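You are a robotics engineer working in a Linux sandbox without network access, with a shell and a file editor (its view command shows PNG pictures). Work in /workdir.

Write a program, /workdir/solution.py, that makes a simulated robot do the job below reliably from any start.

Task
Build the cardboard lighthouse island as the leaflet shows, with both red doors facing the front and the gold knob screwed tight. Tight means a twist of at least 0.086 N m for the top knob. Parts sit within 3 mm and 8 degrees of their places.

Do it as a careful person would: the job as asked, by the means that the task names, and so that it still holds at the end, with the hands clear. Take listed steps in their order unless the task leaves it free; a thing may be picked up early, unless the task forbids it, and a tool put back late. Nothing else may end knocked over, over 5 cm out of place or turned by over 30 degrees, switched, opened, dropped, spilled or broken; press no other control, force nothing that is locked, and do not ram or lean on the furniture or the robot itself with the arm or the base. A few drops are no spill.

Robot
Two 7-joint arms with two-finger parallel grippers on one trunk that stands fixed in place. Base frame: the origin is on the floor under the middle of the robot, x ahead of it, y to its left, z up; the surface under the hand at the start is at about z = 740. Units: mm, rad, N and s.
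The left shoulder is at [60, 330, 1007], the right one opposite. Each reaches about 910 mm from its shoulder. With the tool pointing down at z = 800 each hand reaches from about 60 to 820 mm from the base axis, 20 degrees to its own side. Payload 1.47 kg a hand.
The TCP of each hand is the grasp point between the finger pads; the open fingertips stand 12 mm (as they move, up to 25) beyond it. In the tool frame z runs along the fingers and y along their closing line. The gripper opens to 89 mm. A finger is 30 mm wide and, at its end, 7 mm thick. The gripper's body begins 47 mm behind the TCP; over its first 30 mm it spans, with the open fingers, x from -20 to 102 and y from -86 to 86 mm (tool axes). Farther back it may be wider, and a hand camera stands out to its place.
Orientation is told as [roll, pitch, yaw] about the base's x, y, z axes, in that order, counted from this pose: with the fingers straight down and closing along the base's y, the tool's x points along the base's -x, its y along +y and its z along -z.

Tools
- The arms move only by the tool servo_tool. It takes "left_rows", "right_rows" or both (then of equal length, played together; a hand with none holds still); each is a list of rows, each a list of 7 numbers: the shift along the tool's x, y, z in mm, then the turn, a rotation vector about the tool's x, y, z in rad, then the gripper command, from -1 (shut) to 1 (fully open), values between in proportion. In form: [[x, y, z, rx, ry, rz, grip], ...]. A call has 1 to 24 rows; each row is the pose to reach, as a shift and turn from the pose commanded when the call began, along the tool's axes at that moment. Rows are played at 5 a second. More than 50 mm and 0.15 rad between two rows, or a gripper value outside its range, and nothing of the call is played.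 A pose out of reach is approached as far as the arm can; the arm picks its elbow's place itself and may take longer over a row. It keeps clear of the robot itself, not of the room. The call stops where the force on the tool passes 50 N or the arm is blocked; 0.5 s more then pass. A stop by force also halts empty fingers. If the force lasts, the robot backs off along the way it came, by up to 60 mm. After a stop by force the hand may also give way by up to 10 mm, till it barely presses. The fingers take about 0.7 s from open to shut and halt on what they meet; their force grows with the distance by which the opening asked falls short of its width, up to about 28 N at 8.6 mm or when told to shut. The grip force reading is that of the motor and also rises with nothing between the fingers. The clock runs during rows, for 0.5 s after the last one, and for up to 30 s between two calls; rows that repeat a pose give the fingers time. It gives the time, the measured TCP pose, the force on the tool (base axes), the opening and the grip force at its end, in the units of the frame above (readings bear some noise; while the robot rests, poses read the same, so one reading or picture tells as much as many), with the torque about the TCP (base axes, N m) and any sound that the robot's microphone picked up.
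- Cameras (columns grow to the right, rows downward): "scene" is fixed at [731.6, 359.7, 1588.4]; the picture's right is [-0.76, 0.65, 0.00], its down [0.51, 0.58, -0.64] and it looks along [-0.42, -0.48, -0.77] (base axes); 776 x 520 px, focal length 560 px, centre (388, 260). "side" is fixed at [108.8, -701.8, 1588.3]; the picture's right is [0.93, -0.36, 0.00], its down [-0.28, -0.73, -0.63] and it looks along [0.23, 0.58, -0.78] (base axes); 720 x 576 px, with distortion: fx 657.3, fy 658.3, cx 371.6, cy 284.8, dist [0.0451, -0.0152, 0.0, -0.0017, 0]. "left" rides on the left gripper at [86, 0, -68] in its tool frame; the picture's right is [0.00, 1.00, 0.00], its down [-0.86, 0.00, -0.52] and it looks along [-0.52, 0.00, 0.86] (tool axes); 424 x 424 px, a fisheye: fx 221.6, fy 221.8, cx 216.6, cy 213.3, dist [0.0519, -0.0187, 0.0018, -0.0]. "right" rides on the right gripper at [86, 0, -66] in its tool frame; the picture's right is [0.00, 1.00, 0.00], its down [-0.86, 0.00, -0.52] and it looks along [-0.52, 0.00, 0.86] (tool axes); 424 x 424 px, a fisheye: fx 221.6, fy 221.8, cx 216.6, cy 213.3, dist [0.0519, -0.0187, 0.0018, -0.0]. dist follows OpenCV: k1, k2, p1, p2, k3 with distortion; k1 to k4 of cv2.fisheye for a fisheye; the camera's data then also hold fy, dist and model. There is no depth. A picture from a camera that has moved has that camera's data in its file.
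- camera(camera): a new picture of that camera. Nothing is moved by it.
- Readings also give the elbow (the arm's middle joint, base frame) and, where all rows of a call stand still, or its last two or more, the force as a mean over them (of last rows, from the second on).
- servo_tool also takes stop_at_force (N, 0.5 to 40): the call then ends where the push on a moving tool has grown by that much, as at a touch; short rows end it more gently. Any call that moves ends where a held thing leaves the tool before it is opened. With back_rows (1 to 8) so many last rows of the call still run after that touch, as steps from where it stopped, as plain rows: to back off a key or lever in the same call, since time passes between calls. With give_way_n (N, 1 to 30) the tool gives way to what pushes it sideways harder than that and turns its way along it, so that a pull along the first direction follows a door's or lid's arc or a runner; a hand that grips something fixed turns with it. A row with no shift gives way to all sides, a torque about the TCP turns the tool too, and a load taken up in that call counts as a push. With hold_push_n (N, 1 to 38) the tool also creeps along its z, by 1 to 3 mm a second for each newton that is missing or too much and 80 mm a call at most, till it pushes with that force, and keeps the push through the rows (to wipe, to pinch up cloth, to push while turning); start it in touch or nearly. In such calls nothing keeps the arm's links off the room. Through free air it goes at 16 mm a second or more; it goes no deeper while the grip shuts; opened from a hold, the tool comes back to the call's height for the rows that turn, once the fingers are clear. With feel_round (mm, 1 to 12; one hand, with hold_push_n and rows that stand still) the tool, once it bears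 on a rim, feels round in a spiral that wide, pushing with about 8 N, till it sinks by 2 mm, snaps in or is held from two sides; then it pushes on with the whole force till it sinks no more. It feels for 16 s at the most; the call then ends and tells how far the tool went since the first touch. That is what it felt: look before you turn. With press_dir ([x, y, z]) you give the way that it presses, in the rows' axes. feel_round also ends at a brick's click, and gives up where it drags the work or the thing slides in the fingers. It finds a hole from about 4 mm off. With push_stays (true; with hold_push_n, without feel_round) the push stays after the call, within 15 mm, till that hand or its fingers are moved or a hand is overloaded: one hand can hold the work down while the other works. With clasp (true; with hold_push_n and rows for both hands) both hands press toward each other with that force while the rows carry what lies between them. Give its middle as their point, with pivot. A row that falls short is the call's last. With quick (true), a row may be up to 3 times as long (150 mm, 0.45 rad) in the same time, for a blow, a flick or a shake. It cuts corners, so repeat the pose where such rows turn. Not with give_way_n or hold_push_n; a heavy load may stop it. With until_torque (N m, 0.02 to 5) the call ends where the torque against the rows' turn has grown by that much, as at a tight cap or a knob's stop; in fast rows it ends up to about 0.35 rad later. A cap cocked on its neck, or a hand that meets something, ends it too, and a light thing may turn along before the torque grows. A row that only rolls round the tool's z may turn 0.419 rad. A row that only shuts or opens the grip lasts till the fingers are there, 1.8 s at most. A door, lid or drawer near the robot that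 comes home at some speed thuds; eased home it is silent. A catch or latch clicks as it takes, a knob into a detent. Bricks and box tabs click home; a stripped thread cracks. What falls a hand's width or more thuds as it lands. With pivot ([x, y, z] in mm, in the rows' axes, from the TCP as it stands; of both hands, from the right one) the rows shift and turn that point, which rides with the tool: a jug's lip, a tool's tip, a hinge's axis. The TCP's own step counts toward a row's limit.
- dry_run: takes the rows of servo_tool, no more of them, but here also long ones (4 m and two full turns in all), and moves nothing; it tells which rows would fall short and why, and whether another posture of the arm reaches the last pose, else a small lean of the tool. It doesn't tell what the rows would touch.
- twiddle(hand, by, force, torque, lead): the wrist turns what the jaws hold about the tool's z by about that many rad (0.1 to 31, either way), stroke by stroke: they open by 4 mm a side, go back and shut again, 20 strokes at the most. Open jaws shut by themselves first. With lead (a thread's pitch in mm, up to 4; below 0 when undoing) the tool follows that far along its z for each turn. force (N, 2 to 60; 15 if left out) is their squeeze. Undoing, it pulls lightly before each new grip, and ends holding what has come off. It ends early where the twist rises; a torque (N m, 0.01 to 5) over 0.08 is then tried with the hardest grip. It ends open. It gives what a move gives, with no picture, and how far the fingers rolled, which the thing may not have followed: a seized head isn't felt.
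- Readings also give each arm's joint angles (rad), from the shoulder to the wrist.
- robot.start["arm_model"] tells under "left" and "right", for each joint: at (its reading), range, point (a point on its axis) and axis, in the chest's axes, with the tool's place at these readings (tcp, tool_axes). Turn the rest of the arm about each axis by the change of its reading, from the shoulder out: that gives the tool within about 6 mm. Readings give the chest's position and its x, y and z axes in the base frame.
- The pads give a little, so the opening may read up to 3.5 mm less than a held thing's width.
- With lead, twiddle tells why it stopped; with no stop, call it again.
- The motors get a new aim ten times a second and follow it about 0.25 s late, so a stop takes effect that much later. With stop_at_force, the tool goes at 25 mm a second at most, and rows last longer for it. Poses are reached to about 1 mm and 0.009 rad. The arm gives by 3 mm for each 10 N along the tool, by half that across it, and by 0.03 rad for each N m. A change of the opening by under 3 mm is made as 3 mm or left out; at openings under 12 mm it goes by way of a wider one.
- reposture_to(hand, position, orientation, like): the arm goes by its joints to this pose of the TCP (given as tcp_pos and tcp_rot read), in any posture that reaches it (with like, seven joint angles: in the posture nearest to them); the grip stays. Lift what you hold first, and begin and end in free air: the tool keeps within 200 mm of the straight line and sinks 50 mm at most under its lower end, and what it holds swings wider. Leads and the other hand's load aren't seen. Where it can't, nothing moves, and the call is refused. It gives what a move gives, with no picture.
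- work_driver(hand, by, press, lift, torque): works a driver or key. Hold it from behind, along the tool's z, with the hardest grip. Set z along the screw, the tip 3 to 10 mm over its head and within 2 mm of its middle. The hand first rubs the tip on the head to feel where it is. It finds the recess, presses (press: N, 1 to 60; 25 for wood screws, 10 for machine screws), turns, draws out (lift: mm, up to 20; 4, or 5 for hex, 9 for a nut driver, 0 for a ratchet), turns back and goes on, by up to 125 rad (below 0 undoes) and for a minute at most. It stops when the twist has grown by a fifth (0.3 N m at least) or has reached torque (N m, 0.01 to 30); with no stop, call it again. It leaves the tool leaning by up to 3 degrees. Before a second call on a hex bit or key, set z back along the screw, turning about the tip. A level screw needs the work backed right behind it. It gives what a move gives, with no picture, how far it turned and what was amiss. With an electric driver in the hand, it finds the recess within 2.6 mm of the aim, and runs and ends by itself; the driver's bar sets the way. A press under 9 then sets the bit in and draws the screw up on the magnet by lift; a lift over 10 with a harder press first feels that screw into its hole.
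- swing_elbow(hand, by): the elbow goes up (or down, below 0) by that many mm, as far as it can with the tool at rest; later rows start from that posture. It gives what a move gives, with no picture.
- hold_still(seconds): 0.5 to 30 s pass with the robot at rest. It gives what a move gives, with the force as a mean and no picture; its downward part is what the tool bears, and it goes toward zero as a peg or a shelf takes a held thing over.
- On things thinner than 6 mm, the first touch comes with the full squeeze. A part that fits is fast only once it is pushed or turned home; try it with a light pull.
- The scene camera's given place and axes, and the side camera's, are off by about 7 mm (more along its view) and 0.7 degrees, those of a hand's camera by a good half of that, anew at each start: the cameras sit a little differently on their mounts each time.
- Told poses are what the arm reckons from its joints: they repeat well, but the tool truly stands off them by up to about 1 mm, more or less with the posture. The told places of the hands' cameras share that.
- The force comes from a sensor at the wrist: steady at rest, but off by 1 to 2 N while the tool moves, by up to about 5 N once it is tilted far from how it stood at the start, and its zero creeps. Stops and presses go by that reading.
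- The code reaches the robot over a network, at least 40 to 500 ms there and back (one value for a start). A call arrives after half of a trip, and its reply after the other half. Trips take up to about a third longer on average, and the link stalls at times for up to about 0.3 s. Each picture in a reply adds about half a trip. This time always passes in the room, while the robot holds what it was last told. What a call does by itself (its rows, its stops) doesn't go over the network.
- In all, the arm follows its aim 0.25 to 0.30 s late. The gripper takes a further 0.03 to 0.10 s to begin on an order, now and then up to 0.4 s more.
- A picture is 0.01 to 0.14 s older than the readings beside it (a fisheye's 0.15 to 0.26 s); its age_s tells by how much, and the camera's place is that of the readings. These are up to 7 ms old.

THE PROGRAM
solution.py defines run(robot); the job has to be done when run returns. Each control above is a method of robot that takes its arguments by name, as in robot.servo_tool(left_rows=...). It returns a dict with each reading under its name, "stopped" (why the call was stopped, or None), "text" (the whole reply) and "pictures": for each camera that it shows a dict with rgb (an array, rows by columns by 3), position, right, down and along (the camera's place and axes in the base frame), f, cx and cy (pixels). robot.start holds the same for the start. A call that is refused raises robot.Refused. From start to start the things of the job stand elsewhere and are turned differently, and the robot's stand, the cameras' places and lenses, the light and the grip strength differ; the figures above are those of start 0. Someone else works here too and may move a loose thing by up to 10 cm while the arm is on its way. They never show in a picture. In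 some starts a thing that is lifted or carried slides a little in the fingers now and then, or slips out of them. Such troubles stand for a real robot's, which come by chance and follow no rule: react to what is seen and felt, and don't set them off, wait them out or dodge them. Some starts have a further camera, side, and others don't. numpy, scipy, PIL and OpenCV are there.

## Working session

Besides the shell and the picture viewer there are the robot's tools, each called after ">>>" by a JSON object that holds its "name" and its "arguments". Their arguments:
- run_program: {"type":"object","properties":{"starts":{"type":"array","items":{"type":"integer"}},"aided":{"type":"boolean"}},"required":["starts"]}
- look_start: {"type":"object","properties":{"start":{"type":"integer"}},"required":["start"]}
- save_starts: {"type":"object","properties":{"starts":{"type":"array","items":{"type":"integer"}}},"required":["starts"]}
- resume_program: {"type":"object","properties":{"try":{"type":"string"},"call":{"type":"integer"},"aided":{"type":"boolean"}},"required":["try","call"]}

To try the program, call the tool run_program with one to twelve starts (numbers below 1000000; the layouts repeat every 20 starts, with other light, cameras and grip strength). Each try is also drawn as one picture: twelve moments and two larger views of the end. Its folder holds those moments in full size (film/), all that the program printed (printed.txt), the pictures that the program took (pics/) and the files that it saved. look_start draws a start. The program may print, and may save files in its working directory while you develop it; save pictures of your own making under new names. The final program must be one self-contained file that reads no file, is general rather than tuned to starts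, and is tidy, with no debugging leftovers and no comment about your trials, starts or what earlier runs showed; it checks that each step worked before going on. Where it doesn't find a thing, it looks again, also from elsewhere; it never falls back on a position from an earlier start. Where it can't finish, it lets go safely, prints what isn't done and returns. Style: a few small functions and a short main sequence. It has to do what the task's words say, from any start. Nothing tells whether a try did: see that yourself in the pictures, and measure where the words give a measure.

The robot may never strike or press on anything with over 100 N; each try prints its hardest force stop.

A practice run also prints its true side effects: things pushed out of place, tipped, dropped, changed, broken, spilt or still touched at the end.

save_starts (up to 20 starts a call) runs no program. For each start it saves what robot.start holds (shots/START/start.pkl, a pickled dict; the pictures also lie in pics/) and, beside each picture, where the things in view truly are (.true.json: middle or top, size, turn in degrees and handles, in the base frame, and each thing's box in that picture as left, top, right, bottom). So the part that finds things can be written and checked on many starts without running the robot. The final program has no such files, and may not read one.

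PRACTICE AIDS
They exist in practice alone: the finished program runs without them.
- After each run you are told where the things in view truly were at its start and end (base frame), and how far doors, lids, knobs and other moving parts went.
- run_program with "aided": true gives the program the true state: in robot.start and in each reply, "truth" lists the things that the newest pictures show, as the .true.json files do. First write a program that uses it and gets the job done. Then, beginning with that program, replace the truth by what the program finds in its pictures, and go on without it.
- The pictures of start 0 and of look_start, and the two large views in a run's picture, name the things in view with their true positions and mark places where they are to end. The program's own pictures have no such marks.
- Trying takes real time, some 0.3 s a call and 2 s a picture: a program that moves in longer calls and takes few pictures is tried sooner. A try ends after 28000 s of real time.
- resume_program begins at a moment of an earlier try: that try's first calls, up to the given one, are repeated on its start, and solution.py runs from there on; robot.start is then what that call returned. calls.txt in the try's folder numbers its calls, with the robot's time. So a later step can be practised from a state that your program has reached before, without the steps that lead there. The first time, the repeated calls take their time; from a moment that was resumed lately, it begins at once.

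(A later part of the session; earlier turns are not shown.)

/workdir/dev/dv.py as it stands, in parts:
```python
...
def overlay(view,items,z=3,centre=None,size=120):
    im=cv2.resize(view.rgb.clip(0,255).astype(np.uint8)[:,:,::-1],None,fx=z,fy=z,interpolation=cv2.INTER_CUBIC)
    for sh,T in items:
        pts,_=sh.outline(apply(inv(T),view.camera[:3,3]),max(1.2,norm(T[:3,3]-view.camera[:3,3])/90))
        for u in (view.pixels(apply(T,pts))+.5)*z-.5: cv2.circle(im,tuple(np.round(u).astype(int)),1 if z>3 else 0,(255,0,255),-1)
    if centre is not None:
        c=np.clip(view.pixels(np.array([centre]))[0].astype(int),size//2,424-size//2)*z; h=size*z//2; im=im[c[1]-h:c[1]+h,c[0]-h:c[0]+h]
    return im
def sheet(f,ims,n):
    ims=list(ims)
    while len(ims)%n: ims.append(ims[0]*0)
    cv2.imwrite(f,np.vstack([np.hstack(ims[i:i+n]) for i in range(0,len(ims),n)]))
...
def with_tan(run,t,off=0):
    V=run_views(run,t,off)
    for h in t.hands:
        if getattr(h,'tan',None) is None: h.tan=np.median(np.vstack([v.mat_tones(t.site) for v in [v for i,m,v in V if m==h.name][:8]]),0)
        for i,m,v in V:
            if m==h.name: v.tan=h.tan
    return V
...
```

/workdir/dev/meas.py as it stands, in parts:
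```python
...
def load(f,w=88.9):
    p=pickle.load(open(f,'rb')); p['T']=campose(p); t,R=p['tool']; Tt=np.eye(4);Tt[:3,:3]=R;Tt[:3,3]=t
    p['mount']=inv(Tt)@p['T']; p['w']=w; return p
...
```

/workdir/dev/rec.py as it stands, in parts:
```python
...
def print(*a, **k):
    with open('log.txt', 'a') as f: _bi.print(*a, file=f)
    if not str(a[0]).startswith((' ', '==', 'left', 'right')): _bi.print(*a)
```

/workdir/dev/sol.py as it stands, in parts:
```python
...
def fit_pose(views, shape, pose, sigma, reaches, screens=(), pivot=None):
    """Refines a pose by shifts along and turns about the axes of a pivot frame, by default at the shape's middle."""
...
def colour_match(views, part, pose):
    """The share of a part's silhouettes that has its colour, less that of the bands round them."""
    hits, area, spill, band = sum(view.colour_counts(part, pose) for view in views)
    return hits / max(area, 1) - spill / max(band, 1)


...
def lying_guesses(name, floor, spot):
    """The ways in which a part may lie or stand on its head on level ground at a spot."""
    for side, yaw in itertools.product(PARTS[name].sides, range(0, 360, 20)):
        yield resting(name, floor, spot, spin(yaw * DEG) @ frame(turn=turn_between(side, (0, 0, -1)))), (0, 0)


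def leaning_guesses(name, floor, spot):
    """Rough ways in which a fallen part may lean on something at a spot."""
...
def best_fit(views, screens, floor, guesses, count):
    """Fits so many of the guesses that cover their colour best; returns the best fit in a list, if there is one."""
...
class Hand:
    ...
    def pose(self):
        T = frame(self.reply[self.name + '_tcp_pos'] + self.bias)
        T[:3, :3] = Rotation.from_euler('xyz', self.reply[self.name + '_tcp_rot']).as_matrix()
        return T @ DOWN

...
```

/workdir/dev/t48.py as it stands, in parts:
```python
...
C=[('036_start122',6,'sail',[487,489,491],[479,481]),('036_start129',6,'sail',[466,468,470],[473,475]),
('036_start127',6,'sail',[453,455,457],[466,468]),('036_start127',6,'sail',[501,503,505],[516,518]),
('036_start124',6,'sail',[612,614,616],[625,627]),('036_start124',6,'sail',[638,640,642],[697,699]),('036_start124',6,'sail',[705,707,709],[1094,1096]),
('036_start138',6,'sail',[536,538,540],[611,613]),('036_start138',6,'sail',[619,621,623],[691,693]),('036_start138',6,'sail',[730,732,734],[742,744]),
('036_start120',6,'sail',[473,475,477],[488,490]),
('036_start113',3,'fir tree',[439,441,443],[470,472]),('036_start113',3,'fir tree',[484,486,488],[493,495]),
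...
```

```bash
cd /workdir/dev; cat src/80_job.py
```

```text
# ---------------------------------------------------------------- taking parts


def face_door(table, thing):
    """The thing as seen from near, its frame turned to its door, and whether that door was seen."""
    hand = table.nearer_hand(thing.middle)
    for more in 0, np.pi, np.pi / 2, -np.pi / 2:
        view = table.peek(hand, thing.middle, yaw_of(thing.pose) + more)
        thing = table.confirm(thing, [view])
        others = [(other.part, other.pose) for other in table.loose if other is not thing]
        turned = door_pose(thing, [view], table.screens + others)
        if turned is not None:
            thing.pose = turned
            return thing, True
    return thing, False


def plan_taking_over(table, room, giver, held, width):
    """The other hand's plan to set the next part, with a grasp that it can get while the giver holds the part so."""
    taker, step = table.other(giver), table.steps[0]
    meeting = functools.partial(plan_meeting, giver, taker, step.name, held, width)
    return Plan(taker, room, step, seat=table.board @ step.place, suits=meeting)


def plan_standing(table, room, hand, held, width):
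    """The poses (one or none) of a hand that stands the next part, held so, on a free spot of the mat."""
    tools = frame(table.free_spot(room, hand)) @ [spin(yaw * DEG) @ held for yaw in range(0, 360, 15)]
    tool = best_pose(hand, room, tools, width, 3, 60)[1]
    return [] if tool is None or PARTS[table.steps[0].name].stem else [tool]


def choose_plan(table, step, thing, oriented=True):
    """The best plan to take a thing, and what has to follow before it can be set: nothing, set_down or hand_over.

    A thing whose door hasn't been seen isn't oriented; it can only be set down where the door shows."""
    room, seat = table.room(without=thing), table.board @ step.place
    for seat, test, sequel in [(seat, None, None), (None, plan_standing, set_down),
                               (None, plan_taking_over, hand_over), (None, None, set_down)]:
        plans = [Plan(hand, room, step, thing.pose, seat, test and functools.partial(test, table, room, hand))
                 for hand in table.hands if oriented or sequel is set_down]
        if any(plans):
            return min(filter(None, plans), key=lambda plan: plan.cost - (plan.hand.goal is not None)
                       + 0.006 * norm(plan.hand.shoulder - thing.middle)), sequel
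    return None, None


def plan_drag(table, thing):
    """The hand, the pose of its shut fingertips on top of a thing, and the shift toward open ground; or None."""
    def hindrance(shift):
        blocked = sum((room.over(points + share * shift)[:, 0] > points[:, 2] + 2).mean() for share in (0.3, 0.6, 1))
        return 300 * blocked + room.crowding(top + shift)

    room, points = table.room(without=thing), apply(thing.pose, thing.part.points)
    top = np.append(thing.middle[:2], max(solid.top(thing.pose, thing.middle, 2) for solid in thing.part.solids))
    leans = np.vstack([ring(angle * DEG, 0, count=count) for angle, count in ((0, 3), (12, 8), (25, 12), (40, 12))])
    tools = [frame(top, lean) @ spin(yaw * DEG) @ DOWN @ up(-fingertip(0)) for lean in leans for yaw in range(0, 360, 20)]
    for shift in sorted(ring(35, 0, count=16), key=hindrance)[:4]:
        for hand in table.nearer_hand(top), table.other(table.nearer_hand(top)):
            clear = [tool for tool in tools if room.rise(hand, frame(shift) @ tool, hand_points(0))[0] < 2]
            tool = best_pose(hand, room, np.reshape(clear, (-1, 4, 4)), 0, 2, 40)[1]
            if tool is not None:
                return hand, tool, shift
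    return None


def drag(table, thing):
    """Draws a thing that can't be grasped a little way, by pressing lightly on its top."""
    plan = plan_drag(table, thing)
    if not plan:
        table.forget(thing)
        raise Trouble(f'no hand reaches the {thing.name}')
    hand, tool, shift = plan
    print('   drag', hand.name, tool[:3, 3], shift, split_lean(tool)[1] / DEG)  #LOG
    hand.asked = 0
    table.travel(hand, up(25) @ tool)
    hand.go(up(-5) @ tool, step=2, stop_at_force=1.5)
    hand.go(frame(shift) @ hand.pose, step=3, hold_push_n=4, press_dir=(-hand.pose[2, :3]).tolist())
    hand.rise(40)
    table.forget(thing)
    raise Moved(f'the {thing.name} had to be drawn into the open', thing.middle + shift)


def loosen(hand, bare_weight):
    """Stands the load upright in its hole and draws it halfway out, making sure that the holder doesn't come along."""
    pose = hand.pose @ hand.load.pose
    hole, from_hole = apply(pose, (0, 0, 8)), spin(yaw_of(pose)) @ up(-8) @ inv(hand.load.pose)
    for lean in np.vstack([np.zeros(3), ring(2 * DEG, 0, count=4)]):
        tool = frame(hole, lean) @ from_hole
        hand.move(tool, up(9) @ tool, step=2)
        if hand.weigh() < bare_weight + 0.4:
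            print('      weight', round(-hand.reply[hand.name + '_ft_force'][2] - bare_weight, 2))  #LOG
            return
        print('      HEAVY', round(-hand.reply[hand.name + '_ft_force'][2] - bare_weight, 2))  #LOG
        hand.go(tool, step=2, stop_at_force=3)
    hand.let_go()
    raise Moved('the holder comes along', hole)


def grip(table, plan, thing, lift=24):
    """Closes the fingers on a thing and lifts it a little."""
    hand, closing = plan.hand, plan.take[:3, 1]
    outward = unit((0, 0, 1) - closing[2] * closing)
    clearance = max(apply(thing.pose, thing.part.corners)[:, 2].max() + 33 - plan.take[2, 3], 15)
    hand.asked = plan.width + GAP
    table.travel(hand, frame(outward * clearance) @ plan.take)
    if not hand.go(plan.take, step=8, stop_at_force=5) and not hand.is_at(plan.take):
        raise Trouble(f'the fingers met something beside the {thing.name}')
    in_hole = thing.part.stem and tilt_of(thing.pose) < 10 * DEG
    bare_weight = hand.weigh() if in_hole else 0
    if not hand.close_on(plan.width):
        raise Trouble(f'the fingers did not close on the {thing.name}')
    hand.load = Thing(thing.name, inv(hand.pose) @ plan.take @ inv(plan.grasp))
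    hand.load.pose[1, 3] = inv(plan.grasp)[1, 3]
    table.forget(thing)
    if in_hole:
        loosen(hand, bare_weight)
    hand.move(frame(outward * lift) @ hand.pose, step=8)
    hand.check_load()


def see_load(hand, touching=False):
    """Looks at what the hand holds and follows it if it has slid in the fingers; returns the view.

    A picture tells little about the distance, so the load is hardly moved along the line of sight. A far slide is
    looked for only in free air, and not for the sail, which shows its edge."""
    def fitted(across, pitch, sigma, reaches):
        pivot = view.tool @ facing @ frame((across, 0, 0), (0, pitch, 0))
        pose, support = fit_pose([view], load.part, pivot @ inv(facing) @ load.pose, sigma, reaches, (), pivot)
        moved = inv(view.tool) @ pose @ inv(load.pose)
        doubt = 0.004 * norm(apply(moved, load.middle) - load.middle) + 0.3 * norm(turn_of(moved))
        return support.mean() - doubt, moved

    view, load = hand.look(), hand.load
    hand.check_load()
    sight = load.middle - hand.mount[:3, 3]
    facing = frame(load.middle, (0, np.arctan2(sight[0], sight[2]), 0))
    fits = [fitted(0, 0, [1, 1, 0.03, 0.005, 0.01, 0.005], (4, 3, 2, 1.5, 1.5))]
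    doubtful = fits[0][0] < 0.65 and not touching and load.name != 'sail'
    for across, pitch in itertools.product((-8, -4, 0, 4, 8), (-0.2, 0, 0.2)) if doubtful else ():
        merit, moved = fitted(across, pitch, [2, 1, 0.2, 0.01, 0.06, 0.01], (6, 4, 3, 2, 1.5))
        fits.append((merit - 0.06, moved))
    merit, moved = max(fits, key=lambda found: found[0])
    print(f'      held {fits[0][0]:.2f}/{merit:.2f}', np.r_[apply(moved, load.middle) - load.middle, turn_of(moved) / DEG].round(1), hand.opening)  #LOG
    if merit < LEAST_MATCH:
        raise Misheld(f'the {load.name} lies wrongly in the fingers')
    load.pose = moved @ load.pose
    return view


def hand_over(table, giver):
    """Passes a part to the other hand, which takes it so that it can set it."""
    taker, name, held = table.other(giver), giver.load.name, inv(giver.load.pose)
    plan = plan_taking_over(table, table.room(), giver, held, giver.width)
    if not plan:
        raise Misheld(f'the {name} cannot be passed to the {taker.name} hand')
    offer, take = plan_meeting(giver, taker, name, held, giver.width, plan.grasp, plan.width)
    grasp = inv(offer @ giver.load.pose) @ take
    table.travel(giver, offer)
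    see_load(giver)
    offered = Thing(name, giver.pose @ giver.load.pose)
    taker.asked = plan.width + GAP + 6
    taker.move(offered.pose @ grasp @ up(-60))
    views, sigma = [taker.look()], np.array([4, 4, 4, 0.02, 0.02, 0.02])
    offered = refit(fit_silhouette(offered, views, sigma), views, [(Shape(fingers(round(giver.width))), giver.pose)], sigma / 4, (3, 2, 1.5))
    print(f'      offered {offered.match:.2f}', offered.middle - apply(giver.pose, giver.load.middle), [round(norm(split_lean(t)[1]) / DEG) for t in (offer, taker.pose)], round(giver.wound(offer) / DEG), round(taker.wound(taker.pose) / DEG))  #LOG
    taken = taker.go(offered.pose @ grasp, step=8, stop_at_force=4) and taker.close_on(plan.width)
    if taken:
        taker.load = Thing(name, inv(grasp))
    leaving = giver if taken else taker
    leaving.let_go()
    leaving.move(leaving.pose @ up(-70), step=15)
    table.park(leaving)
    if not taken:
        raise Trouble(f'the {name} could not be passed on')


def look_closely(table, step, thing):
    """The thing as the hand that is to take it sees it, from where it will come and, if it is slim, from the side."""
    plan, _ = choose_plan(table, step, thing)
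    hand = plan.hand if plan else table.nearer_hand(thing.middle)
    yaws = [split_lean(plan.take)[0] if plan else 0]
    if thing.part.stem or thing.tilted:
        yaws.insert(0, yaws[0] + np.pi / 2 * hand.side * np.sign(np.pi - hand.wound(tool_at(thing.middle, yaws[0]))))
    hand.asked = min(plan.width + GAP, OPEN) if plan and not thing.part.stem else OPEN
    return table.confirm(thing, [table.peek(hand, thing.middle, yaw) for yaw in yaws])


def take(table, step, attempt):
    """Finds a step's part and gets it into a hand that can set it."""
    thing = table.find(step.name, attempt)
    thing, oriented = face_door(table, thing) if thing.part.door else (look_closely(table, step, thing), True)
    plan, sequel = choose_plan(table, step, thing, oriented)
    if not plan:
        return drag(table, thing)
    hand = plan.hand  #LOG
    print(f'   plan {sequel and sequel.__name__} {hand.name} cost {plan.cost:.1f} match {thing.match:.2f} lean', round(norm(split_lean(plan.take)[1]) / DEG), 'wound', round(hand.wound(plan.take) / DEG), inv(plan.grasp)[:3, 3].round(), thing.middle.round(1), 'tilt', round(tilt_of(thing.pose) / DEG))  #LOG
    grip(table, plan, thing)
    if sequel:
        sequel(table, plan.hand)
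    if sequel is set_down:
        raise Trouble(f'the {step.name} had to be moved to a freer spot')


# ---------------------------------------------------------------- setting parts

NEAR_MISSES = np.vstack([np.zeros((2, 3)), ring(1.1, 0, count=5), ring(2.3, 0, count=8)])


def aim(table, step, hand, place, stuck=False):
    """Looks at the load and the base; returns the tool's pose with the load at a place on the board.

    A load that is stuck lies where the line of sight to it meets the peg's axis, or else the peg's top."""
    view, load = see_load(hand, stuck), hand.load
    pose = view.tool @ load.pose
    board = table.see_board(view, apply(table.board @ place, (0, 0, step.meets)), [(load.part, pose)])
    if stuck:
        miss, sight = (board @ place - pose)[:3, 3], (pose - view.camera)[:3, 3] / (pose - view.camera)[2, 3]
        rise = miss[:2] @ sight[:2] / (sight[:2] @ sight[:2] + 0.1)
        rise = rise if rise - miss[2] < step.caught else miss[2] + step.meets
        print(f'      stuck at {-miss[2]:.1f} > {rise - miss[2]:.1f} meets {step.meets:.1f}', (sight * rise - miss)[:2])  #LOG
        load.pose = inv(view.tool) @ frame(sight * np.clip(rise, -7, 7)) @ pose
    seated = board @ place @ inv(load.pose)
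    hand.mount = up(0.4 * (board - table.board)[2, 3]) @ hand.mount
    return seated


def line_up(table, step, hand):
    """Carries the load over its place; returns that place on the board and the tool's pose for it."""
    may_rise, headroom = seat_limits(step)
    for _ in range(3):
        tools = alike(step.name, table.board @ step.place) @ inv(hand.load.pose)
        tool = best_pose(hand, table.room(), tools, hand.width, may_rise + 3, headroom - 12)[1]
        if tool is None:
            raise Misheld(f'the {step.name} cannot be set as it is held')
        place = inv(table.board) @ tool @ hand.load.pose
        table.travel(hand, up(step.stroke + 20) @ tool)
        seated = aim(table, step, hand, place)
        if norm((seated - tool)[:3, 3]) < 5 and norm(turn_of(seated @ inv(tool))) < 4 * DEG:
            return place, seated
    raise Misheld(f'the {step.name} keeps sliding in the fingers')


def lower(step, hand, seated, lowest, force):
    """Lowers the load, slowly where it meets its peg or hole, till it is down or stuck."""
    for _ in range(4):
        heights = [(hand.pose - seated)[2, 3]]
        while heights[-1] > lowest:
            heights.append(max(heights[-1] - (1.2 if -4 < heights[-1] - step.meets < 10 else 4), lowest))
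        if hand.go(*[up(z) @ seated for z in heights], stop_at_force=force - 1):
            break
        touched = hand.pose[2, 3]
        hand.press_down(force)
        if hand.pose[2, 3] > touched - 1.2:
            break
    print(f'      push left {(hand.pose - seated)[2, 3]:.1f} lowest {lowest:.1f} meets {step.meets:.1f}', (hand.pose - seated)[:2, 3], hand.reply[hand.name + '_ft_force'])  #LOG
    hand.check_load()


def push_on(table, step, hand):
    """Sets the load as far down as the hand has room, trying round about if it catches, and lets go."""
    place, seated = line_up(table, step, hand)
    points = hand_points(round(hand.width), round(hand.width + GAP))
    lowest = max(min(table.room().rise(hand, seated, points)[0], seat_limits(step)[0] + 2), step.rests - 1)
    hand.move(up(step.stroke + 8) @ seated, step=8)
    for number, miss in enumerate(NEAR_MISSES):
        on, force = (hand.pose - seated)[2, 3] < step.caught, min(4 + number / 2, 7)
        lower(step, hand, seated if on else frame(miss) @ seated, lowest, force)
        if (hand.pose - seated)[2, 3] > lowest + 2.5:
            seated = aim(table, step, hand, place, stuck=True)
        if (hand.pose - seated)[2, 3] < max(lowest + 3.2, step.caught if on else 0):
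            hand.let_go()
            return hand.rise(50)
        if (hand.pose - seated)[2, 3] > step.caught:
            hand.go(up(force + 1) @ hand.pose)
    raise Misheld(f"the {step.name} doesn't go on")


def see_seat(table, step, view):
    """A step's place as a view shows it, and the part as it is seen there."""
    seat, part = table.board @ step.place, PARTS[step.name]
    seat = table.see_board(view, seat[:3, 3], [(part, seat)]) @ step.place
    tilt = 0.05 if part.stem else 0.02
    seen = refit(Thing(step.name, seat @ up(step.rests / 2)), [view], table.screens,
                 [0.7, 0.7, 3, tilt, tilt, 0.05], (6, 4, 3, 2, 1.5), seat)
    print(f'      seated {seen.match:.2f}', (inv(seat) @ seen.pose)[:3, 3], turn_of(inv(seat) @ seen.pose) / DEG)  #LOG
    return seat, seen


def is_seated(table, step, hand, yaws):
    """Whether the part sits at its place, as seen from where the hand is (None) or with one of the yaws."""
    for yaw in yaws:
        top = apply(table.board @ step.place, (0, 0, PARTS[step.name].height))
        seat, seen = see_seat(table, step, hand.look() if yaw is None else table.peek(hand, top, yaw))
        if seen.match > (0.22 if step.name == 'fir tree' else 0.45) and norm((seen.pose - seat)[:3, 3]) < 4.5 + step.rests:
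            return True
    return False


def mind_door(table, step):
    """Looks at a seated part's door from the front, and turns the part on its rod till the door faces that way."""
    hand = table.nearer_hand(table.spot_of(step))
    for distance in 85, 80, 90, 70, 100:
        hand.asked = OPEN
        view = table.peek(hand, apply(table.board @ step.place, (-distance, 0, 0)), yaw_of(table.board))
        seat, seen = see_seat(table, step, view)
        turned = door_pose(seen, [view], table.screens)
        if turned is None:
            continue
        askew = yaw_of(inv(seat) @ turned)
        print(f'      door {askew / DEG:.1f}')  #LOG
        if abs(askew) < 4 * DEG or seen.part.turns != ROUND:
            return
        thing = Thing(step.name, seat @ spin(askew))
        plans = [Plan(each, table.room(), step, thing.pose, seat) for each in table.hands]
        plan = min(plans, key=lambda plan: plan.cost)
        if not plan:
            break
        print(f'   plan {plan.hand.name} cost {plan.cost:.1f} lean', round(norm(split_lean(plan.take)[1]) / DEG), 'wound', round(plan.hand.wound(plan.take) / DEG), inv(plan.grasp)[:3, 3].round())  #LOG
        grip(table, plan, thing, lift=1.5)
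        plan.hand.go(up(1.5) @ seat @ inv(plan.hand.load.pose))
        plan.hand.let_go()
        plan.hand.rise(50)
    raise Trouble(f"the {step.name}'s door doesn't face the front")


def tighten(table, step):
    """Screws the knob down with the fingers, centring them anew every two turns."""
    hand, rolled = table.nearer_hand(table.spot_of(step)), 0
    hand.width, hand.asked = 24.5, 24.5 + GAP
    view = table.peek(hand, apply(table.board @ step.place, (0, 0, 15)), hand.yaw_for(table.board[:3, 3], np.pi))
    for _ in range(7):
        seat = table.see_board(view, table.spot_of(step)) @ step.place
        hand.go(tool_at(apply(seat, (0, 0, 34)), split_lean(hand.pose)[0]), step=8, stop_at_force=6)
        hand.order('twiddle', hand=hand.name, by=12, torque=0.13, lead=1)
        stopped, rolled = hand.reply['stopped'], rolled + hand.reply['fingers rolled']
        hand.let_go()
        view = hand.look()
        seen = refit(Thing(step.name, seat @ up(2)), [view], [], [0.7, 0.7, 3, 0.01, 0.01, 0], (6, 4, 3, 2, 1.5))
        gap = (seen.pose - seat)[2, 3]
        print(f'      twiddle {rolled:.1f} gap {gap:.1f} match {seen.match:.2f}', stopped, (hand.pose - seat)[:3, 3])  #LOG
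        if stopped and 'torque asked' in stopped and (gap < 3 or rolled > 30):
            return hand.rise(50)
        if stopped:
            raise Trouble(f'the knob stopped early ({stopped})')
    raise Trouble("the knob doesn't get tight")


# ---------------------------------------------------------------- the job


def set_down(table, hand):
    """Stands or else lays the load on a free spot of the mat."""
    room, load = table.room(), hand.load
    lying = hand.upright_at(table.free_spot(room, hand) + (0, 0, 40), np.pi / 2)
    tool = [*plan_standing(table, room, hand, inv(load.pose), hand.width), lying][0]
    table.travel(hand, up(40) @ tool)
    hand.go(up(-20) @ tool, step=2, stop_at_force=3)
    table.loose.append(Thing(load.name, hand.pose @ load.pose, 0.5))
    hand.let_go()
    hand.rise(50)


def clear_hands(table, keep_load):
    """Gets the hands free and out of the way."""
    for hand in table.hands:
        if hand.load and not hand.holds:
            hand.load = None
        if hand.holds and not hand.load:
            hand.set_fingers(hand.opening + GAP)
        table.park(hand)
    for hand in table.hands:
        if hand.load and not keep_load:
            set_down(table, hand)
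            table.park(hand)


def mind_boat(table):
    """Looks whether the sail has drawn the boat off its pegs; if so, the boat is the next step again."""
    step = table.take_back('boat')
    if is_seated(table, step, table.nearer_hand(table.spot_of(step)), [0, np.pi / 2, -np.pi / 2]):
        return table.tick_off()
    print('The boat is off its pegs.')
    table.look_around(table.spot_of(step))


def recover(table, trouble, attempt):
    """Frees the hands and finds again what a trouble may have moved."""
    for hand in table.hands:
        hand.shunned += [hand.goal] if hand.goal is not None else []
        hand.goal = None
        if hand.load:
            hand.go(hand.within_reach(up(30) @ hand.pose), step=8)
    clear_hands(table, keep_load=attempt % 2 == 1 and not isinstance(trouble, Misheld))
    if isinstance(trouble, BaseMoved):
        table.board = table.find_base()
    if isinstance(trouble, Moved):
        table.look_around(np.append(trouble.point[:2], table.floor(trouble.point)))
    if table.steps[0].name == 'sail' and not any(hand.load for hand in table.hands):
        mind_boat(table)


def set_part(table, step, attempt):
    """Gets a step's part to its place, going on from however the last attempt ended."""
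    if not any(hand.load for hand in table.hands):
        if attempt and is_seated(table, step, table.nearer_hand(table.spot_of(step)), [attempt - 1]):
            return
        take(table, step, attempt)
    hand = next(hand for hand in table.hands if hand.load)
    push_on(table, step, hand)
    yaw = split_lean(hand.pose)[0]
    if not is_seated(table, step, hand, [None, 0, yaw + np.pi / 2, yaw - np.pi / 2]):
        raise Moved(f'the {step.name} is not at its place', table.spot_of(step))


def do_step(table, step, attempt):
    set_part(table, step, attempt)
    if PARTS[step.name].door:
        mind_door(table, step)
    if step.name == 'gold knob':
        tighten(table, step)
    table.tick_off()


def advance(table):
    """Gets one step further in the leaflet, trying again as long as that makes sense."""
    print('==', table.steps[0].name, table.hands[0].robot.n, round(max(h.reply['time_s'] for h in table.hands)))  #LOG
    done, last = len(table.done), None
    for hand in table.hands:
        hand.goal, hand.shunned = None, []
    for attempt in range(12):
        try:
            if last:
                recover(table, last, attempt)
            while len(table.done) <= done:
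                do_step(table, table.steps[0], attempt)
            return
        except Trouble as trouble:
            print(f'Trouble with the {table.steps[0].name}: {trouble}.')
            last = trouble
    raise last


def give_up(table, trouble):
    print(f'Stopping: {trouble}. Not done:', ', '.join(step.name for step in table.steps) or 'clearing the hands')
    if table.site is not None:
        with contextlib.suppress(Trouble):
            clear_hands(table, keep_load=False)


def run(robot):
    table = Table(robot)
    finish(table)  #LOG
def finish(table):  #LOG
    try:
        if not table.done:  #LOG
            table.begin()  #LOG
        #FINAL table.begin()
        while table.steps:
            save_state(table, len(table.steps))  #LOG
            advance(table)
        clear_hands(table, keep_load=False)
        print('The lighthouse island is built.')
    except Trouble as trouble:
        give_up(table, trouble)
```

```bash
cd /workdir/dev; cat t48.py more48.py; cat faults.py | head -60; cat fa.txt; cat mkfaults.py; cat build.py; cat ed.py; cat t23.py
```

```text
# notice() on recorded fallen parts: t48.py out case...
from dv import *
import sol
cv2.setNumThreads(1)
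sol.print=lambda *a,**k:None
C=[('036_start122',6,'sail',[487,489,491],[479,481]),('036_start129',6,'sail',[466,468,470],[473,475]),
('036_start127',6,'sail',[453,455,457],[466,468]),('036_start127',6,'sail',[501,503,505],[516,518]),
('036_start124',6,'sail',[612,614,616],[625,627]),('036_start124',6,'sail',[638,640,642],[697,699]),('036_start124',6,'sail',[705,707,709],[1094,1096]),
('036_start138',6,'sail',[536,538,540],[611,613]),('036_start138',6,'sail',[619,621,623],[691,693]),('036_start138',6,'sail',[730,732,734],[742,744]),
('036_start120',6,'sail',[473,475,477],[488,490]),
('036_start113',3,'fir tree',[439,441,443],[470,472]),('036_start113',3,'fir tree',[484,486,488],[493,495]),
('036_start138',1,'chimney pot',[955,957,959],[964,966]),('036_start127',10,'gold knob',[311,313,315],[327,329]),
('033_start111',1,'chimney pot',[536,538,540],[547,549])]
exec(open('more48.py').read())
rows=[]
for c in map(int,sys.argv[2:]):
    run,k,name,*sets=C[c]; t,=state(f'{run}/state_{k}.pkl'); V=with_tan(run,t); t.loose=[x for x in t.loose if x.name!=name]; ims=[]; txt=f'{c} {run[4:]} {name}'; t0=time.time()
    for ids in sets:
        vs=[v for i,m,v in V if i in ids]; r=170 if len(ids)>2 else 90; p=np.r_[vs[0].tool[:2,3],770]
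        f=[x for x in t.loose if x.name==name]
        if f and r==90: p=f[0].middle
        t.notice(vs,*np.add.outer(apply(inv(t.site),p)[:2],(-r,r)))
        f=[x for x in t.loose if x.name==name]
        txt+=' | '+', '.join(f"{x.match:.2f} {x.middle.round(1)} t{tilt_of(x.pose)/DEG:.0f} {'lies' if x.lies else 'steady' if is_steady(x,t.floor) else 'UNSTEADY'}" for x in f)
        for v in vs[:2]:
            im=overlay(v,[(x.part,x.pose) for x in f],3 if r==170 else 2,f[0].middle if f else p,100 if r==170 else 150); cv2.putText(im,str(c),(3,15),0,.5,(0,255,255),1); ims.append(im)
    print(txt,f'[{time.time()-t0:.0f}s]',flush=True); rows+=ims
    pickle.dump((t,f),open(f'/tmp/case{c}.pkl','wb'))
sheet(f'/workdir/v/{sys.argv[1]}.png',rows,4)
FAULTS = {(430.3, 168.9, 1022.7, 443.9, -132.1, 1008.1): {16: ('drop', 0.5), 18: ('drop', 0.6)}, (431.1, 166.8, 1000.8, 420.6, -193.9, 1071.1): {14: ('slide', 0, 0, 10), 16: ('slide', 0, 1, 16), 18: ('slide', 0, 3, 8)}, (412.1, 339.8, 1073.9, 447.9, -117.0, 1023.4): {14: ('slide', 0, 2, -10), 17: ('slide', 0, 1, -16), 10: ('slide', 0, 2, 14)}, (453.7, 262.8, 1020.4, 444.1, -129.8, 1016.7): {12: ('swing', 50), 17: ('drop', 0.8)}, (405.6, 222.6, 1099.5, 435.9, -155.6, 1012.5): {10: ('drop', 0.5), 14: ('drop', 0.4)}, (459.4, 52.6, 975.3, 394.1, -242.1, 1095.2): {14: ('drop', 0.75), 17: ('drop', 0.9)}, (388.6, 251.5, 1105.6, 437.6, -150.3, 1069.8): {14: ('slide', 2, 4, 3), 15: ('slide', 2, 2, 15), 12: ('slide', 0, 2, -14), 11: ('slide', 0, 2, 15)}, (426.2, 180.4, 1012.3, 412.3, -210.0, 1072.6): {14: ('drop', 0.92), 19: ('drop', 0.9), 12: ('drop', 0.8)}}
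_reach, _grip, _do, _used = Table.reach, grip, do_step, set()
def _fault(table, kind):
    st = table.hands[0].robot.start; k = len(table.done)
    f = FAULTS.get(tuple(st['left_tcp_pos'] + st['right_tcp_pos']), {}).get(k)
    if f and f[0] == kind and k not in _used:
        _used.add(k); return f[1:]
def _dropping(self, hand, goal):
    f = hand.load and _fault(self, 'drop')
    if f:
        poses = [hand.pose]
        for w in self.way(hand, goal): poses += hand.path(poses[-1], w, 45)
        k = int(f[0] * len(poses)) + 1; poses = (poses + poses[-1:] * 3)[1:k + 3]
        while len(poses) > 20:
            hand.play(poses[:8]); poses = poses[8:]
        rows = [[*map(float, T[:3, 3]), *map(float, turn_of(T)), float(2 * (hand.asked + (9 if i >= len(poses) - 4 else 0)) / OPEN - 1)] for i, T in enumerate(inv(hand.pose) @ p for p in poses)]
        hand.order('servo_tool', **{hand.name + '_rows': rows})
        print('   DROP', hand.load.name, hand.pose[:3, 3], 'board', self.board[:3, 3], hand.reply['stopped'])
        hand.set_fingers(hand.asked); hand.check_load()
    return _reach(self, hand, goal)
Table.reach = _dropping
def grip(table, plan, thing, lift=24):
    f = _fault(table, 'slide')
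    if not f: return _grip(table, plan, thing, lift)
    pads = frame((0, 0, fingertip(plan.width) - 10))
    err = pads @ frame((f[0], 0, -f[1]), (0, f[2] * DEG, 0)) @ inv(pads)
    rise = max(table.room(without=thing).rise(plan.hand, plan.take @ err, hand_points(round(plan.width), round(plan.width + GAP)))[0], 0)
    err = inv(plan.take) @ up(rise) @ plan.take @ err
    plan.take, plan.grasp = plan.take @ err, plan.grasp @ err
    print('   SLIDE', thing.name, f, round(rise, 1))
    _grip(table, plan, thing, lift)
    plan.hand.load.pose = err @ plan.hand.load.pose
def do_step(table, step, attempt):
    f = _fault(table, 'swing')
    if not f: return _do(table, step, attempt)
    print('   SWUNG BOAT')
    try: _do(table, step._replace(place=step.place @ frame((0, -16, 0), (0, 0, f[0] * DEG)) @ frame((0, 16, 0))), attempt)
    except Trouble: _used.discard(len(table.done)); raise
{113:{16:('drop',.5),18:('drop',.6)},
 120:{14:('slide',0,0,10),16:('slide',0,1,16),18:('slide',0,3,8)},
 122:{14:('slide',0,2,-10),17:('slide',0,1,-16),10:('slide',0,2,14)},
 124:{12:('swing',50),17:('drop',.8)},
 127:{10:('drop',.5),14:('drop',.4)},
 129:{14:('drop',.75),17:('drop',.9)},
 136:{14:('slide',2,4,3),15:('slide',2,2,15),12:('slide',0,2,-14),11:('slide',0,2,15)},
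 138:{14:('drop',.92),19:('drop',.9),12:('drop',.8)}}
import pickle,sys
# index: 10 knob 11 buoy 12 boat 13 cottage 14 sail 15 cottage roof 16,17 trees 18,19 pots
F=eval(open(sys.argv[1]).read())
out={}
for s,f in F.items():
    st=pickle.load(open(f'/workdir/shots/{s}/start.pkl','rb')); out[tuple(st['left_tcp_pos']+st['right_tcp_pos'])]=f
assert len(out)==len(F)
open('faults.py','w').write('FAULTS = '+repr(out)+'''
_reach, _grip, _do, _used = Table.reach, grip, do_step, set()
def _fault(table, kind):
    st = table.hands[0].robot.start; k = len(table.done)
    f = FAULTS.get(tuple(st['left_tcp_pos'] + st['right_tcp_pos']), {}).get(k)
    if f and f[0] == kind and k not in _used:
        _used.add(k); return f[1:]
def _dropping(self, hand, goal):
    f = hand.load and _fault(self, 'drop')
    if f:
        poses = [hand.pose]
        for w in self.way(hand, goal): poses += hand.path(poses[-1], w, 45)
        k = int(f[0] * len(poses)) + 1; poses = (poses + poses[-1:] * 3)[1:k + 3]
        while len(poses) > 20:
            hand.play(poses[:8]); poses = poses[8:]
        rows = [[*map(float, T[:3, 3]), *map(float, turn_of(T)), float(2 * (hand.asked + (9 if i >= len(poses) - 4 else 0)) / OPEN - 1)] for i, T in enumerate(inv(hand.pose) @ p for p in poses)]
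        hand.order('servo_tool', **{hand.name + '_rows': rows})
        print('   DROP', hand.load.name, hand.pose[:3, 3], 'board', self.board[:3, 3], hand.reply['stopped'])
        hand.set_fingers(hand.asked); hand.check_load()
    return _reach(self, hand, goal)
Table.reach = _dropping
def grip(table, plan, thing, lift=24):
    f = _fault(table, 'slide')
    if not f: return _grip(table, plan, thing, lift)
    pads = frame((0, 0, fingertip(plan.width) - 10))
    err = pads @ frame((f[0], 0, -f[1]), (0, f[2] * DEG, 0)) @ inv(pads)
    rise = max(table.room(without=thing).rise(plan.hand, plan.take @ err, hand_points(round(plan.width), round(plan.width + GAP)))[0], 0)
    err = inv(plan.take) @ up(rise) @ plan.take @ err
    plan.take, plan.grasp = plan.take @ err, plan.grasp @ err
    print('   SLIDE', thing.name, f, round(rise, 1))
    _grip(table, plan, thing, lift)
    plan.hand.load.pose = err @ plan.hand.load.pose
def do_step(table, step, attempt):
    f = _fault(table, 'swing')
    if not f: return _do(table, step, attempt)
    print('   SWUNG BOAT')
    try: _do(table, step._replace(place=step.place @ frame((0, -16, 0), (0, 0, f[0] * DEG)) @ frame((0, 16, 0))), attempt)
    except Trouble: _used.discard(len(table.done)); raise
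''')
#!/usr/bin/env python3
# build.py [extra.py ...] : dev build (with recorder and LOG lines); build.py final : clean build
import glob,sys,re,os
os.chdir('/workdir/dev')
src=''.join(open(f).read() for f in sorted(glob.glob('src/*.py')))
open('sol.py','w').write(src)
if sys.argv[1:]==['final']:
    src=''.join(l for l in src.splitlines(True) if not l.rstrip().endswith('#LOG')).replace('#FINAL ','')
else:
    src+=''.join('\n\n'+open(f).read() for f in sys.argv[1:])+open('rec.py').read()
open('../solution.py','w').write(src); compile(src,'solution.py','exec'); print(len(src.splitlines()),'lines')
def sub(p,a,b):
    p='/workdir/dev/src/'+p; s=open(p).read(); assert s.count(a)==1,(p,a,s.count(a)); open(p,'w').write(s.replace(a,b))
def cut(p,a,b,new):
    p='/workdir/dev/src/'+p; s=open(p).read(); i=s.index(a); j=s.index(b,i) if b else len(s); open(p,'w').write(s[:i]+new+s[j:])
# survey regression (s) and close-view re-identification (c)
from dv import *
import sol,multiprocessing as mp
sol.print=lambda *a,**k:None
cv2.setNumThreads(1)
def fresh(t):
    if not hasattr(t,'holder'): t.holder=t.site
    return t
def surv(run):
    t,=state(f'{run}/state_20.pkl'); fresh(t); V=[v for i,m,v in with_tan(run,t) if i<=calls(run)[20]]; t.loose=[]; t0=time.time()
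    t.notice(V,(-300,300),(-500,500)); T=truth(int(run.split('start')[1])); o=[]
    for x in t.loose:
        d=min([norm((x.middle-u['centre'])[:2]) for u in T if u['name']==x.name] or [0])
        if x.tilted or x.match<.45 or d>3.5: o.append(f'{x.name}:{x.match:.2f}/t{tilt_of(x.pose)/DEG:.0f}/d{d:.0f}')
    return f"{run} lacking {t.lacking(t.loose)} {' '.join(o)} [{time.time()-t0:.0f}s]"
def close(run):
    C=calls(run); t,=state(f'{run}/state_20.pkl'); V=with_tan(run,t); o=[]; n=0; t0=time.time()
    R=[r for r in records(run) if not isinstance(r[2],str)]
    for k,c in C.items():
        t,=state(f'{run}/state_{k}.pkl'); fresh(t); name=t.steps[0].name; same=[x for x in t.loose if x.name==name]
        vs=[(i,v) for i,m,v in V if i>c]
        if not same or not vs: continue
        i,v=vs[0]; views=[v]+([vs[1][1]] if len(vs)>1 and vs[1][0]<=i+4 and same[0].part.stem else [])
        th=min(same,key=lambda x:norm(x.middle-v.tool[:3,3])); ref=refit(th,views,t.screens,[2,2,.3,.01,.01,.05],(4,3,2,1.5))
        if ref.match<.35: continue
        t.loose.remove(th); t.notice(views,*np.add.outer(apply(inv(t.site),th.middle)[:2],(-90,90))); n+=1
        got=[x for x in t.loose if x.name==name and norm(x.middle-ref.middle)<25]
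        if not got: o.append(f'{name}@{i}:none({ref.match:.2f})'); continue
        x=got[0]; a=np.degrees(np.arccos(min(abs(x.pose[:3,2]@ref.pose[:3,2]) if x.part.plain else x.pose[:3,2]@ref.pose[:3,2],1)))
        if norm(x.middle-ref.middle)>2.5 or a>7: o.append(f'{name}@{i}:{x.match:.2f}({ref.match:.2f})/t{a:.0f}/d{norm(x.middle-ref.middle):.0f}')
    return f"{run} {n} {' '.join(o)} [{time.time()-t0:.0f}s]"
if __name__=='__main__':
    with mp.Pool(2,maxtasksperchild=1) as p:
        for l in p.imap(surv if sys.argv[1]=='s' else close,sys.argv[2:]): print(l,flush=True)
```

```bash
cd /workdir/dev; cat dv.py; cat t44.py; cat t47.py; python3 build.py; ls /tmp/case*.pkl
```

```text
# dev helpers
import sys,pickle,json,glob,time; sys.path.insert(0,'/workdir/dev')
from sol import *
np.set_printoptions(precision=2,suppress=True,linewidth=190)
Step.__new__.__defaults__ = (0, 0)
def truth(s):
    out={}
    for f in glob.glob(f'/workdir/shots/{s%20}/pics/*.true.json'):
        for t in json.load(open(f))['things']: out[(t['name'],tuple(t['centre']))]=t
    return list(out.values())
SURV={0:'010',10:'010',12:'010',1:'011',3:'011',4:'011',11:'012',14:'012',19:'012'}
def survey(s):
    import os
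    c=f'/tmp/surv{s}.pkl'
    if not os.path.exists(c):
        d=pickle.load(open(f'/workdir/runs/{SURV[s]}_start{s}/survey.pkl','rb')); o=[]
        for n,(board,l) in d.items():
            mount=l[0][2]
            if SURV[s]=='010': mount=up(board[2,3]-749)@mount; board=up(749-board[2,3])@board
            views=[View(p,t,mount,OPEN) for p,t,_ in l]
            pl=lambda x:[inv(v.tool@mount@frame(x[:3],x[3:6]))@board@frame(x[6:9],x[9:]) for v in views]
            x,sup=fit([(v,BASE,()) for v in views],pl,[3,3,3,.01,.01,.01,3,3,.1 if SURV[s]=='010' else 3,.001,.001,.02],(4,3,2,1.5,1.5))
            mount=mount@frame(x[:3],x[3:6]); board=board@frame(x[6:9],x[9:]); print(s,n,board[:3,3],turn_of(board)*1000,round(sup.mean(),2))
            o+=[(p,t,mount) for p,t,_ in l]
        pickle.dump((board,o),open(c,'wb'))
    board,o=pickle.load(open(c,'rb'))
    return board,[View(p,t,m,OPEN) for p,t,m in o]
def records(run):
    f=open(f'/workdir/runs/{run}/rec.pkl','rb'); o=[]
    while True:
        try: o.append(pickle.load(f))
        except EOFError: return o
def overlay(view,items,z=3,centre=None,size=120):
    im=cv2.resize(view.rgb.clip(0,255).astype(np.uint8)[:,:,::-1],None,fx=z,fy=z,interpolation=cv2.INTER_CUBIC)
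    for sh,T in items:
        pts,_=sh.outline(apply(inv(T),view.camera[:3,3]),max(1.2,norm(T[:3,3]-view.camera[:3,3])/90))
        for u in (view.pixels(apply(T,pts))+.5)*z-.5: cv2.circle(im,tuple(np.round(u).astype(int)),1 if z>3 else 0,(255,0,255),-1)
    if centre is not None:
        c=np.clip(view.pixels(np.array([centre]))[0].astype(int),size//2,424-size//2)*z; h=size*z//2; im=im[c[1]-h:c[1]+h,c[0]-h:c[0]+h]
    return im
def sheet(f,ims,n):
    ims=list(ims)
    while len(ims)%n: ims.append(ims[0]*0)
    cv2.imwrite(f,np.vstack([np.hstack(ims[i:i+n]) for i in range(0,len(ims),n)]))
def state(path):
    n,t,more=pickle.load(open('/workdir/runs/'+path,'rb'))
    for x in t.loose+[m for m in more if isinstance(m,Thing)]: x.part=PARTS[x.name]
    t.steps=leaflet_steps()[-len(t.steps):]; t.done=leaflet_steps()[:-len(t.steps)]
    for h in t.hands: h.shunned=[]
    return (t,*more)
def run_views(run,table,off=0):
    """(call, hand, View) of each picture of a run"""
    R=[r for r in records(run) if not isinstance(r[2],str)]; op={'left':OPEN,'right':OPEN}; out=[]
    for i,(k,kw,rep) in enumerate(R):
        if k=='camera':
            if kw['camera'] not in op: continue
            h=table.hands[kw['camera']=='right']; p=rep['pictures'][h.name]
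            out.append((i+off,h.name,View(p,camera_frame(p)@inv(h.told_mount),h.mount,op[h.name],getattr(h,"tan",None))))
        elif 'left_grip_width' in rep: op={n:rep[n+'_grip_width'] for n in op}
    return out
def with_tan(run,t,off=0):
    V=run_views(run,t,off)
    for h in t.hands:
        if getattr(h,'tan',None) is None: h.tan=np.median(np.vstack([v.mat_tones(t.site) for v in [v for i,m,v in V if m==h.name][:8]]),0)
        for i,m,v in V:
            if m==h.name: v.tan=h.tan
    return V
def calls(run): return {int(l.split()[0]):int(l.split()[1]) for l in open(f'/workdir/runs/{run}/states.txt')}
def last_state(run):
    c=calls(run); k=min(c); t,=state(f'{run}/state_{k}.pkl'); return t,c[k]
def drop_calls(run):
    R=[r for r in records(run) if not isinstance(r[2],str)]; last={}; out=[]
    for i,(k,kw,rep) in enumerate(R):
        if k=='servo_tool':
            h='left' if 'left_rows' in kw else 'right'; rows=kw[h+'_rows']
            if (len(rows)>2 and rows[-1][-1]>last.get(h,9)+0.19 and rows[-1][-1]<last.get(h,9)+0.21 and R[i-1][2].get(h+'_gripper_force',0)>5) or 'left the tool' in rep['text']: out.append(i)
            last[h]=rows[-1][-1]
    return out
def at_step(run,k,keep):
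    t,=state(f'{run}/state_20.pkl'); A=leaflet_steps()
    for s in A[:k]: t.model=t.model.joined(PARTS[s.name],s.place)
    t.steps=A[k:]; t.done=A[:k]; names=[s.name for s in t.steps]; t.loose=[x for x in t.loose if x.name in names and (x.name!=A[k].name or keep(x))]
    for h in t.hands: h.goal=None
    return t,[x for x in t.loose if x.name==A[k].name][0]
# zoom + mask: t44.py RUN colour x y ids...
from dv import *
run,colour=sys.argv[1:3]; t,=state(f'{run}/state_6.pkl'); V=with_tan(run,t); p=np.array([float(sys.argv[3]),float(sys.argv[4]),770]); ims=[];ms=[]
for i,h,v in V:
    if str(i) in sys.argv[5:]:
        im=overlay(v,[],3,p,90); c=np.clip(v.pixels(np.array([p]))[0].astype(int),45,424-45)
        m=cv2.resize(v.colours[colour][c[1]-45:c[1]+45,c[0]-45:c[0]+45],None,fx=3,fy=3,interpolation=cv2.INTER_NEAREST)
        cv2.putText(im,str(i),(3,15),0,.5,(0,255,255),1); ims.append(im); m2=im.copy(); m2[m>0]=(255,0,255); ms.append(m2)
sheet('/workdir/v/a.png',ims+ms,len(ims))
# lists groups of pictures taken over one spot: t47.py RUN a b
from dv import *
run=sys.argv[1]; t,=state(f'{run}/state_20.pkl'); V=[x for x in run_views(run,t) if int(sys.argv[2])<=x[0]<=int(sys.argv[3])]; G=[]
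for i,h,v in V:
    if G and G[-1][-1][1]==h and norm((G[-1][-1][2].tool-v.tool)[:2,3])<6 and i-G[-1][-1][0]<6: G[-1].append((i,h,v))
    else: G.append([(i,h,v)])
print(run,'; '.join(f"{[x[0] for x in g]} {g[0][2].tool[:3,3].round().astype(int).tolist()}".replace(', ',',') for g in G if len(g)>1 and not any(norm(g[0][2].tool[:2,3]-t.spot_of(s)[:2])<7 for s in leaflet_steps())))
1898 lines
/tmp/case0.pkl
/tmp/case1.pkl
/tmp/case10.pkl
/tmp/case2.pkl
/tmp/case3.pkl
/tmp/case4.pkl
/tmp/case5.pkl
/tmp/case6.pkl
/tmp/case7.pkl
/tmp/case8.pkl
/tmp/case9.pkl
```

```bash
cd /workdir/dev; cat > t49.py <<'E'
# lying fits for the flat sails
from dv import *
import sol
cv2.setNumThreads(1); sol.print=lambda *a,**k:None
exec(open('t48.py').read().split("exec(open('more48")[0].split("sol.print=lambda *a,**k:None")[1])
ims=[]
for c in map(int,sys.argv[1:]):
    run,k,name,*sets=C[c]; t,f=pickle.load(open(f'/tmp/case{c}.pkl','rb')); V=with_tan(run,t)
    vs=[v for i,m,v in V if i in sets[1]]; p=f[0].middle
    b=best_fit(vs,t.screens,t.floor,lying_guesses(name,t.floor,p),24)[0]
    l=best_fit(vs,t.screens,t.floor,leaning_guesses(name,t.floor,p),24)[0]
    for x in b,l:
        _,s=fit_pose(vs,x.part,x.pose,[.01]*3+[1e-4]*3,(2,1.5),t.screens)
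        print(c,f'{x.match:.2f} ev {x.evidence:.0f} col {colour_match(vs,x.part,x.pose):.2f} sup {s.mean():.2f}',x.middle,x.pose[2,:3],x.lies)
    for v in vs: ims.append(overlay(v,[(b.part,b.pose)],4,b.middle,110))
sheet('/workdir/v/a.png',ims,4)
E
python3 t49.py 2 3 9 10
```

```text
2 0.40 ev 29 col 0.82 sup 0.44 [ 558.13 -347.6   751.03] [ 1.    0.05 -0.  ] True
2 0.52 ev 54 col 0.85 sup 0.59 [ 558.51 -347.98  750.09] [ 1.    0.03 -0.04] False
3 0.49 ev 66 col 0.85 sup 0.54 [ 547.8  -374.31  751.03] [ 1.    0.05 -0.  ] True
3 0.51 ev 58 col 0.87 sup 0.56 [ 546.19 -375.16  750.1 ] [1.   0.02 0.01] False
9 0.45 ev 54 col 0.77 sup 0.52 [ 462.97 -230.73  750.92] [ 1.    0.05 -0.  ] True
9 0.47 ev 49 col 0.78 sup 0.53 [ 463.1  -231.11  751.64] [1.   0.   0.01] False
10 0.45 ev 58 col 0.79 sup 0.51 [ 323.01 -385.6   750.94] [-1.    0.05 -0.  ] True
10 0.32 ev 27 col 0.79 sup 0.52 [ 323.13 -384.82  751.49] [-1.   -0.02  0.01] False
```

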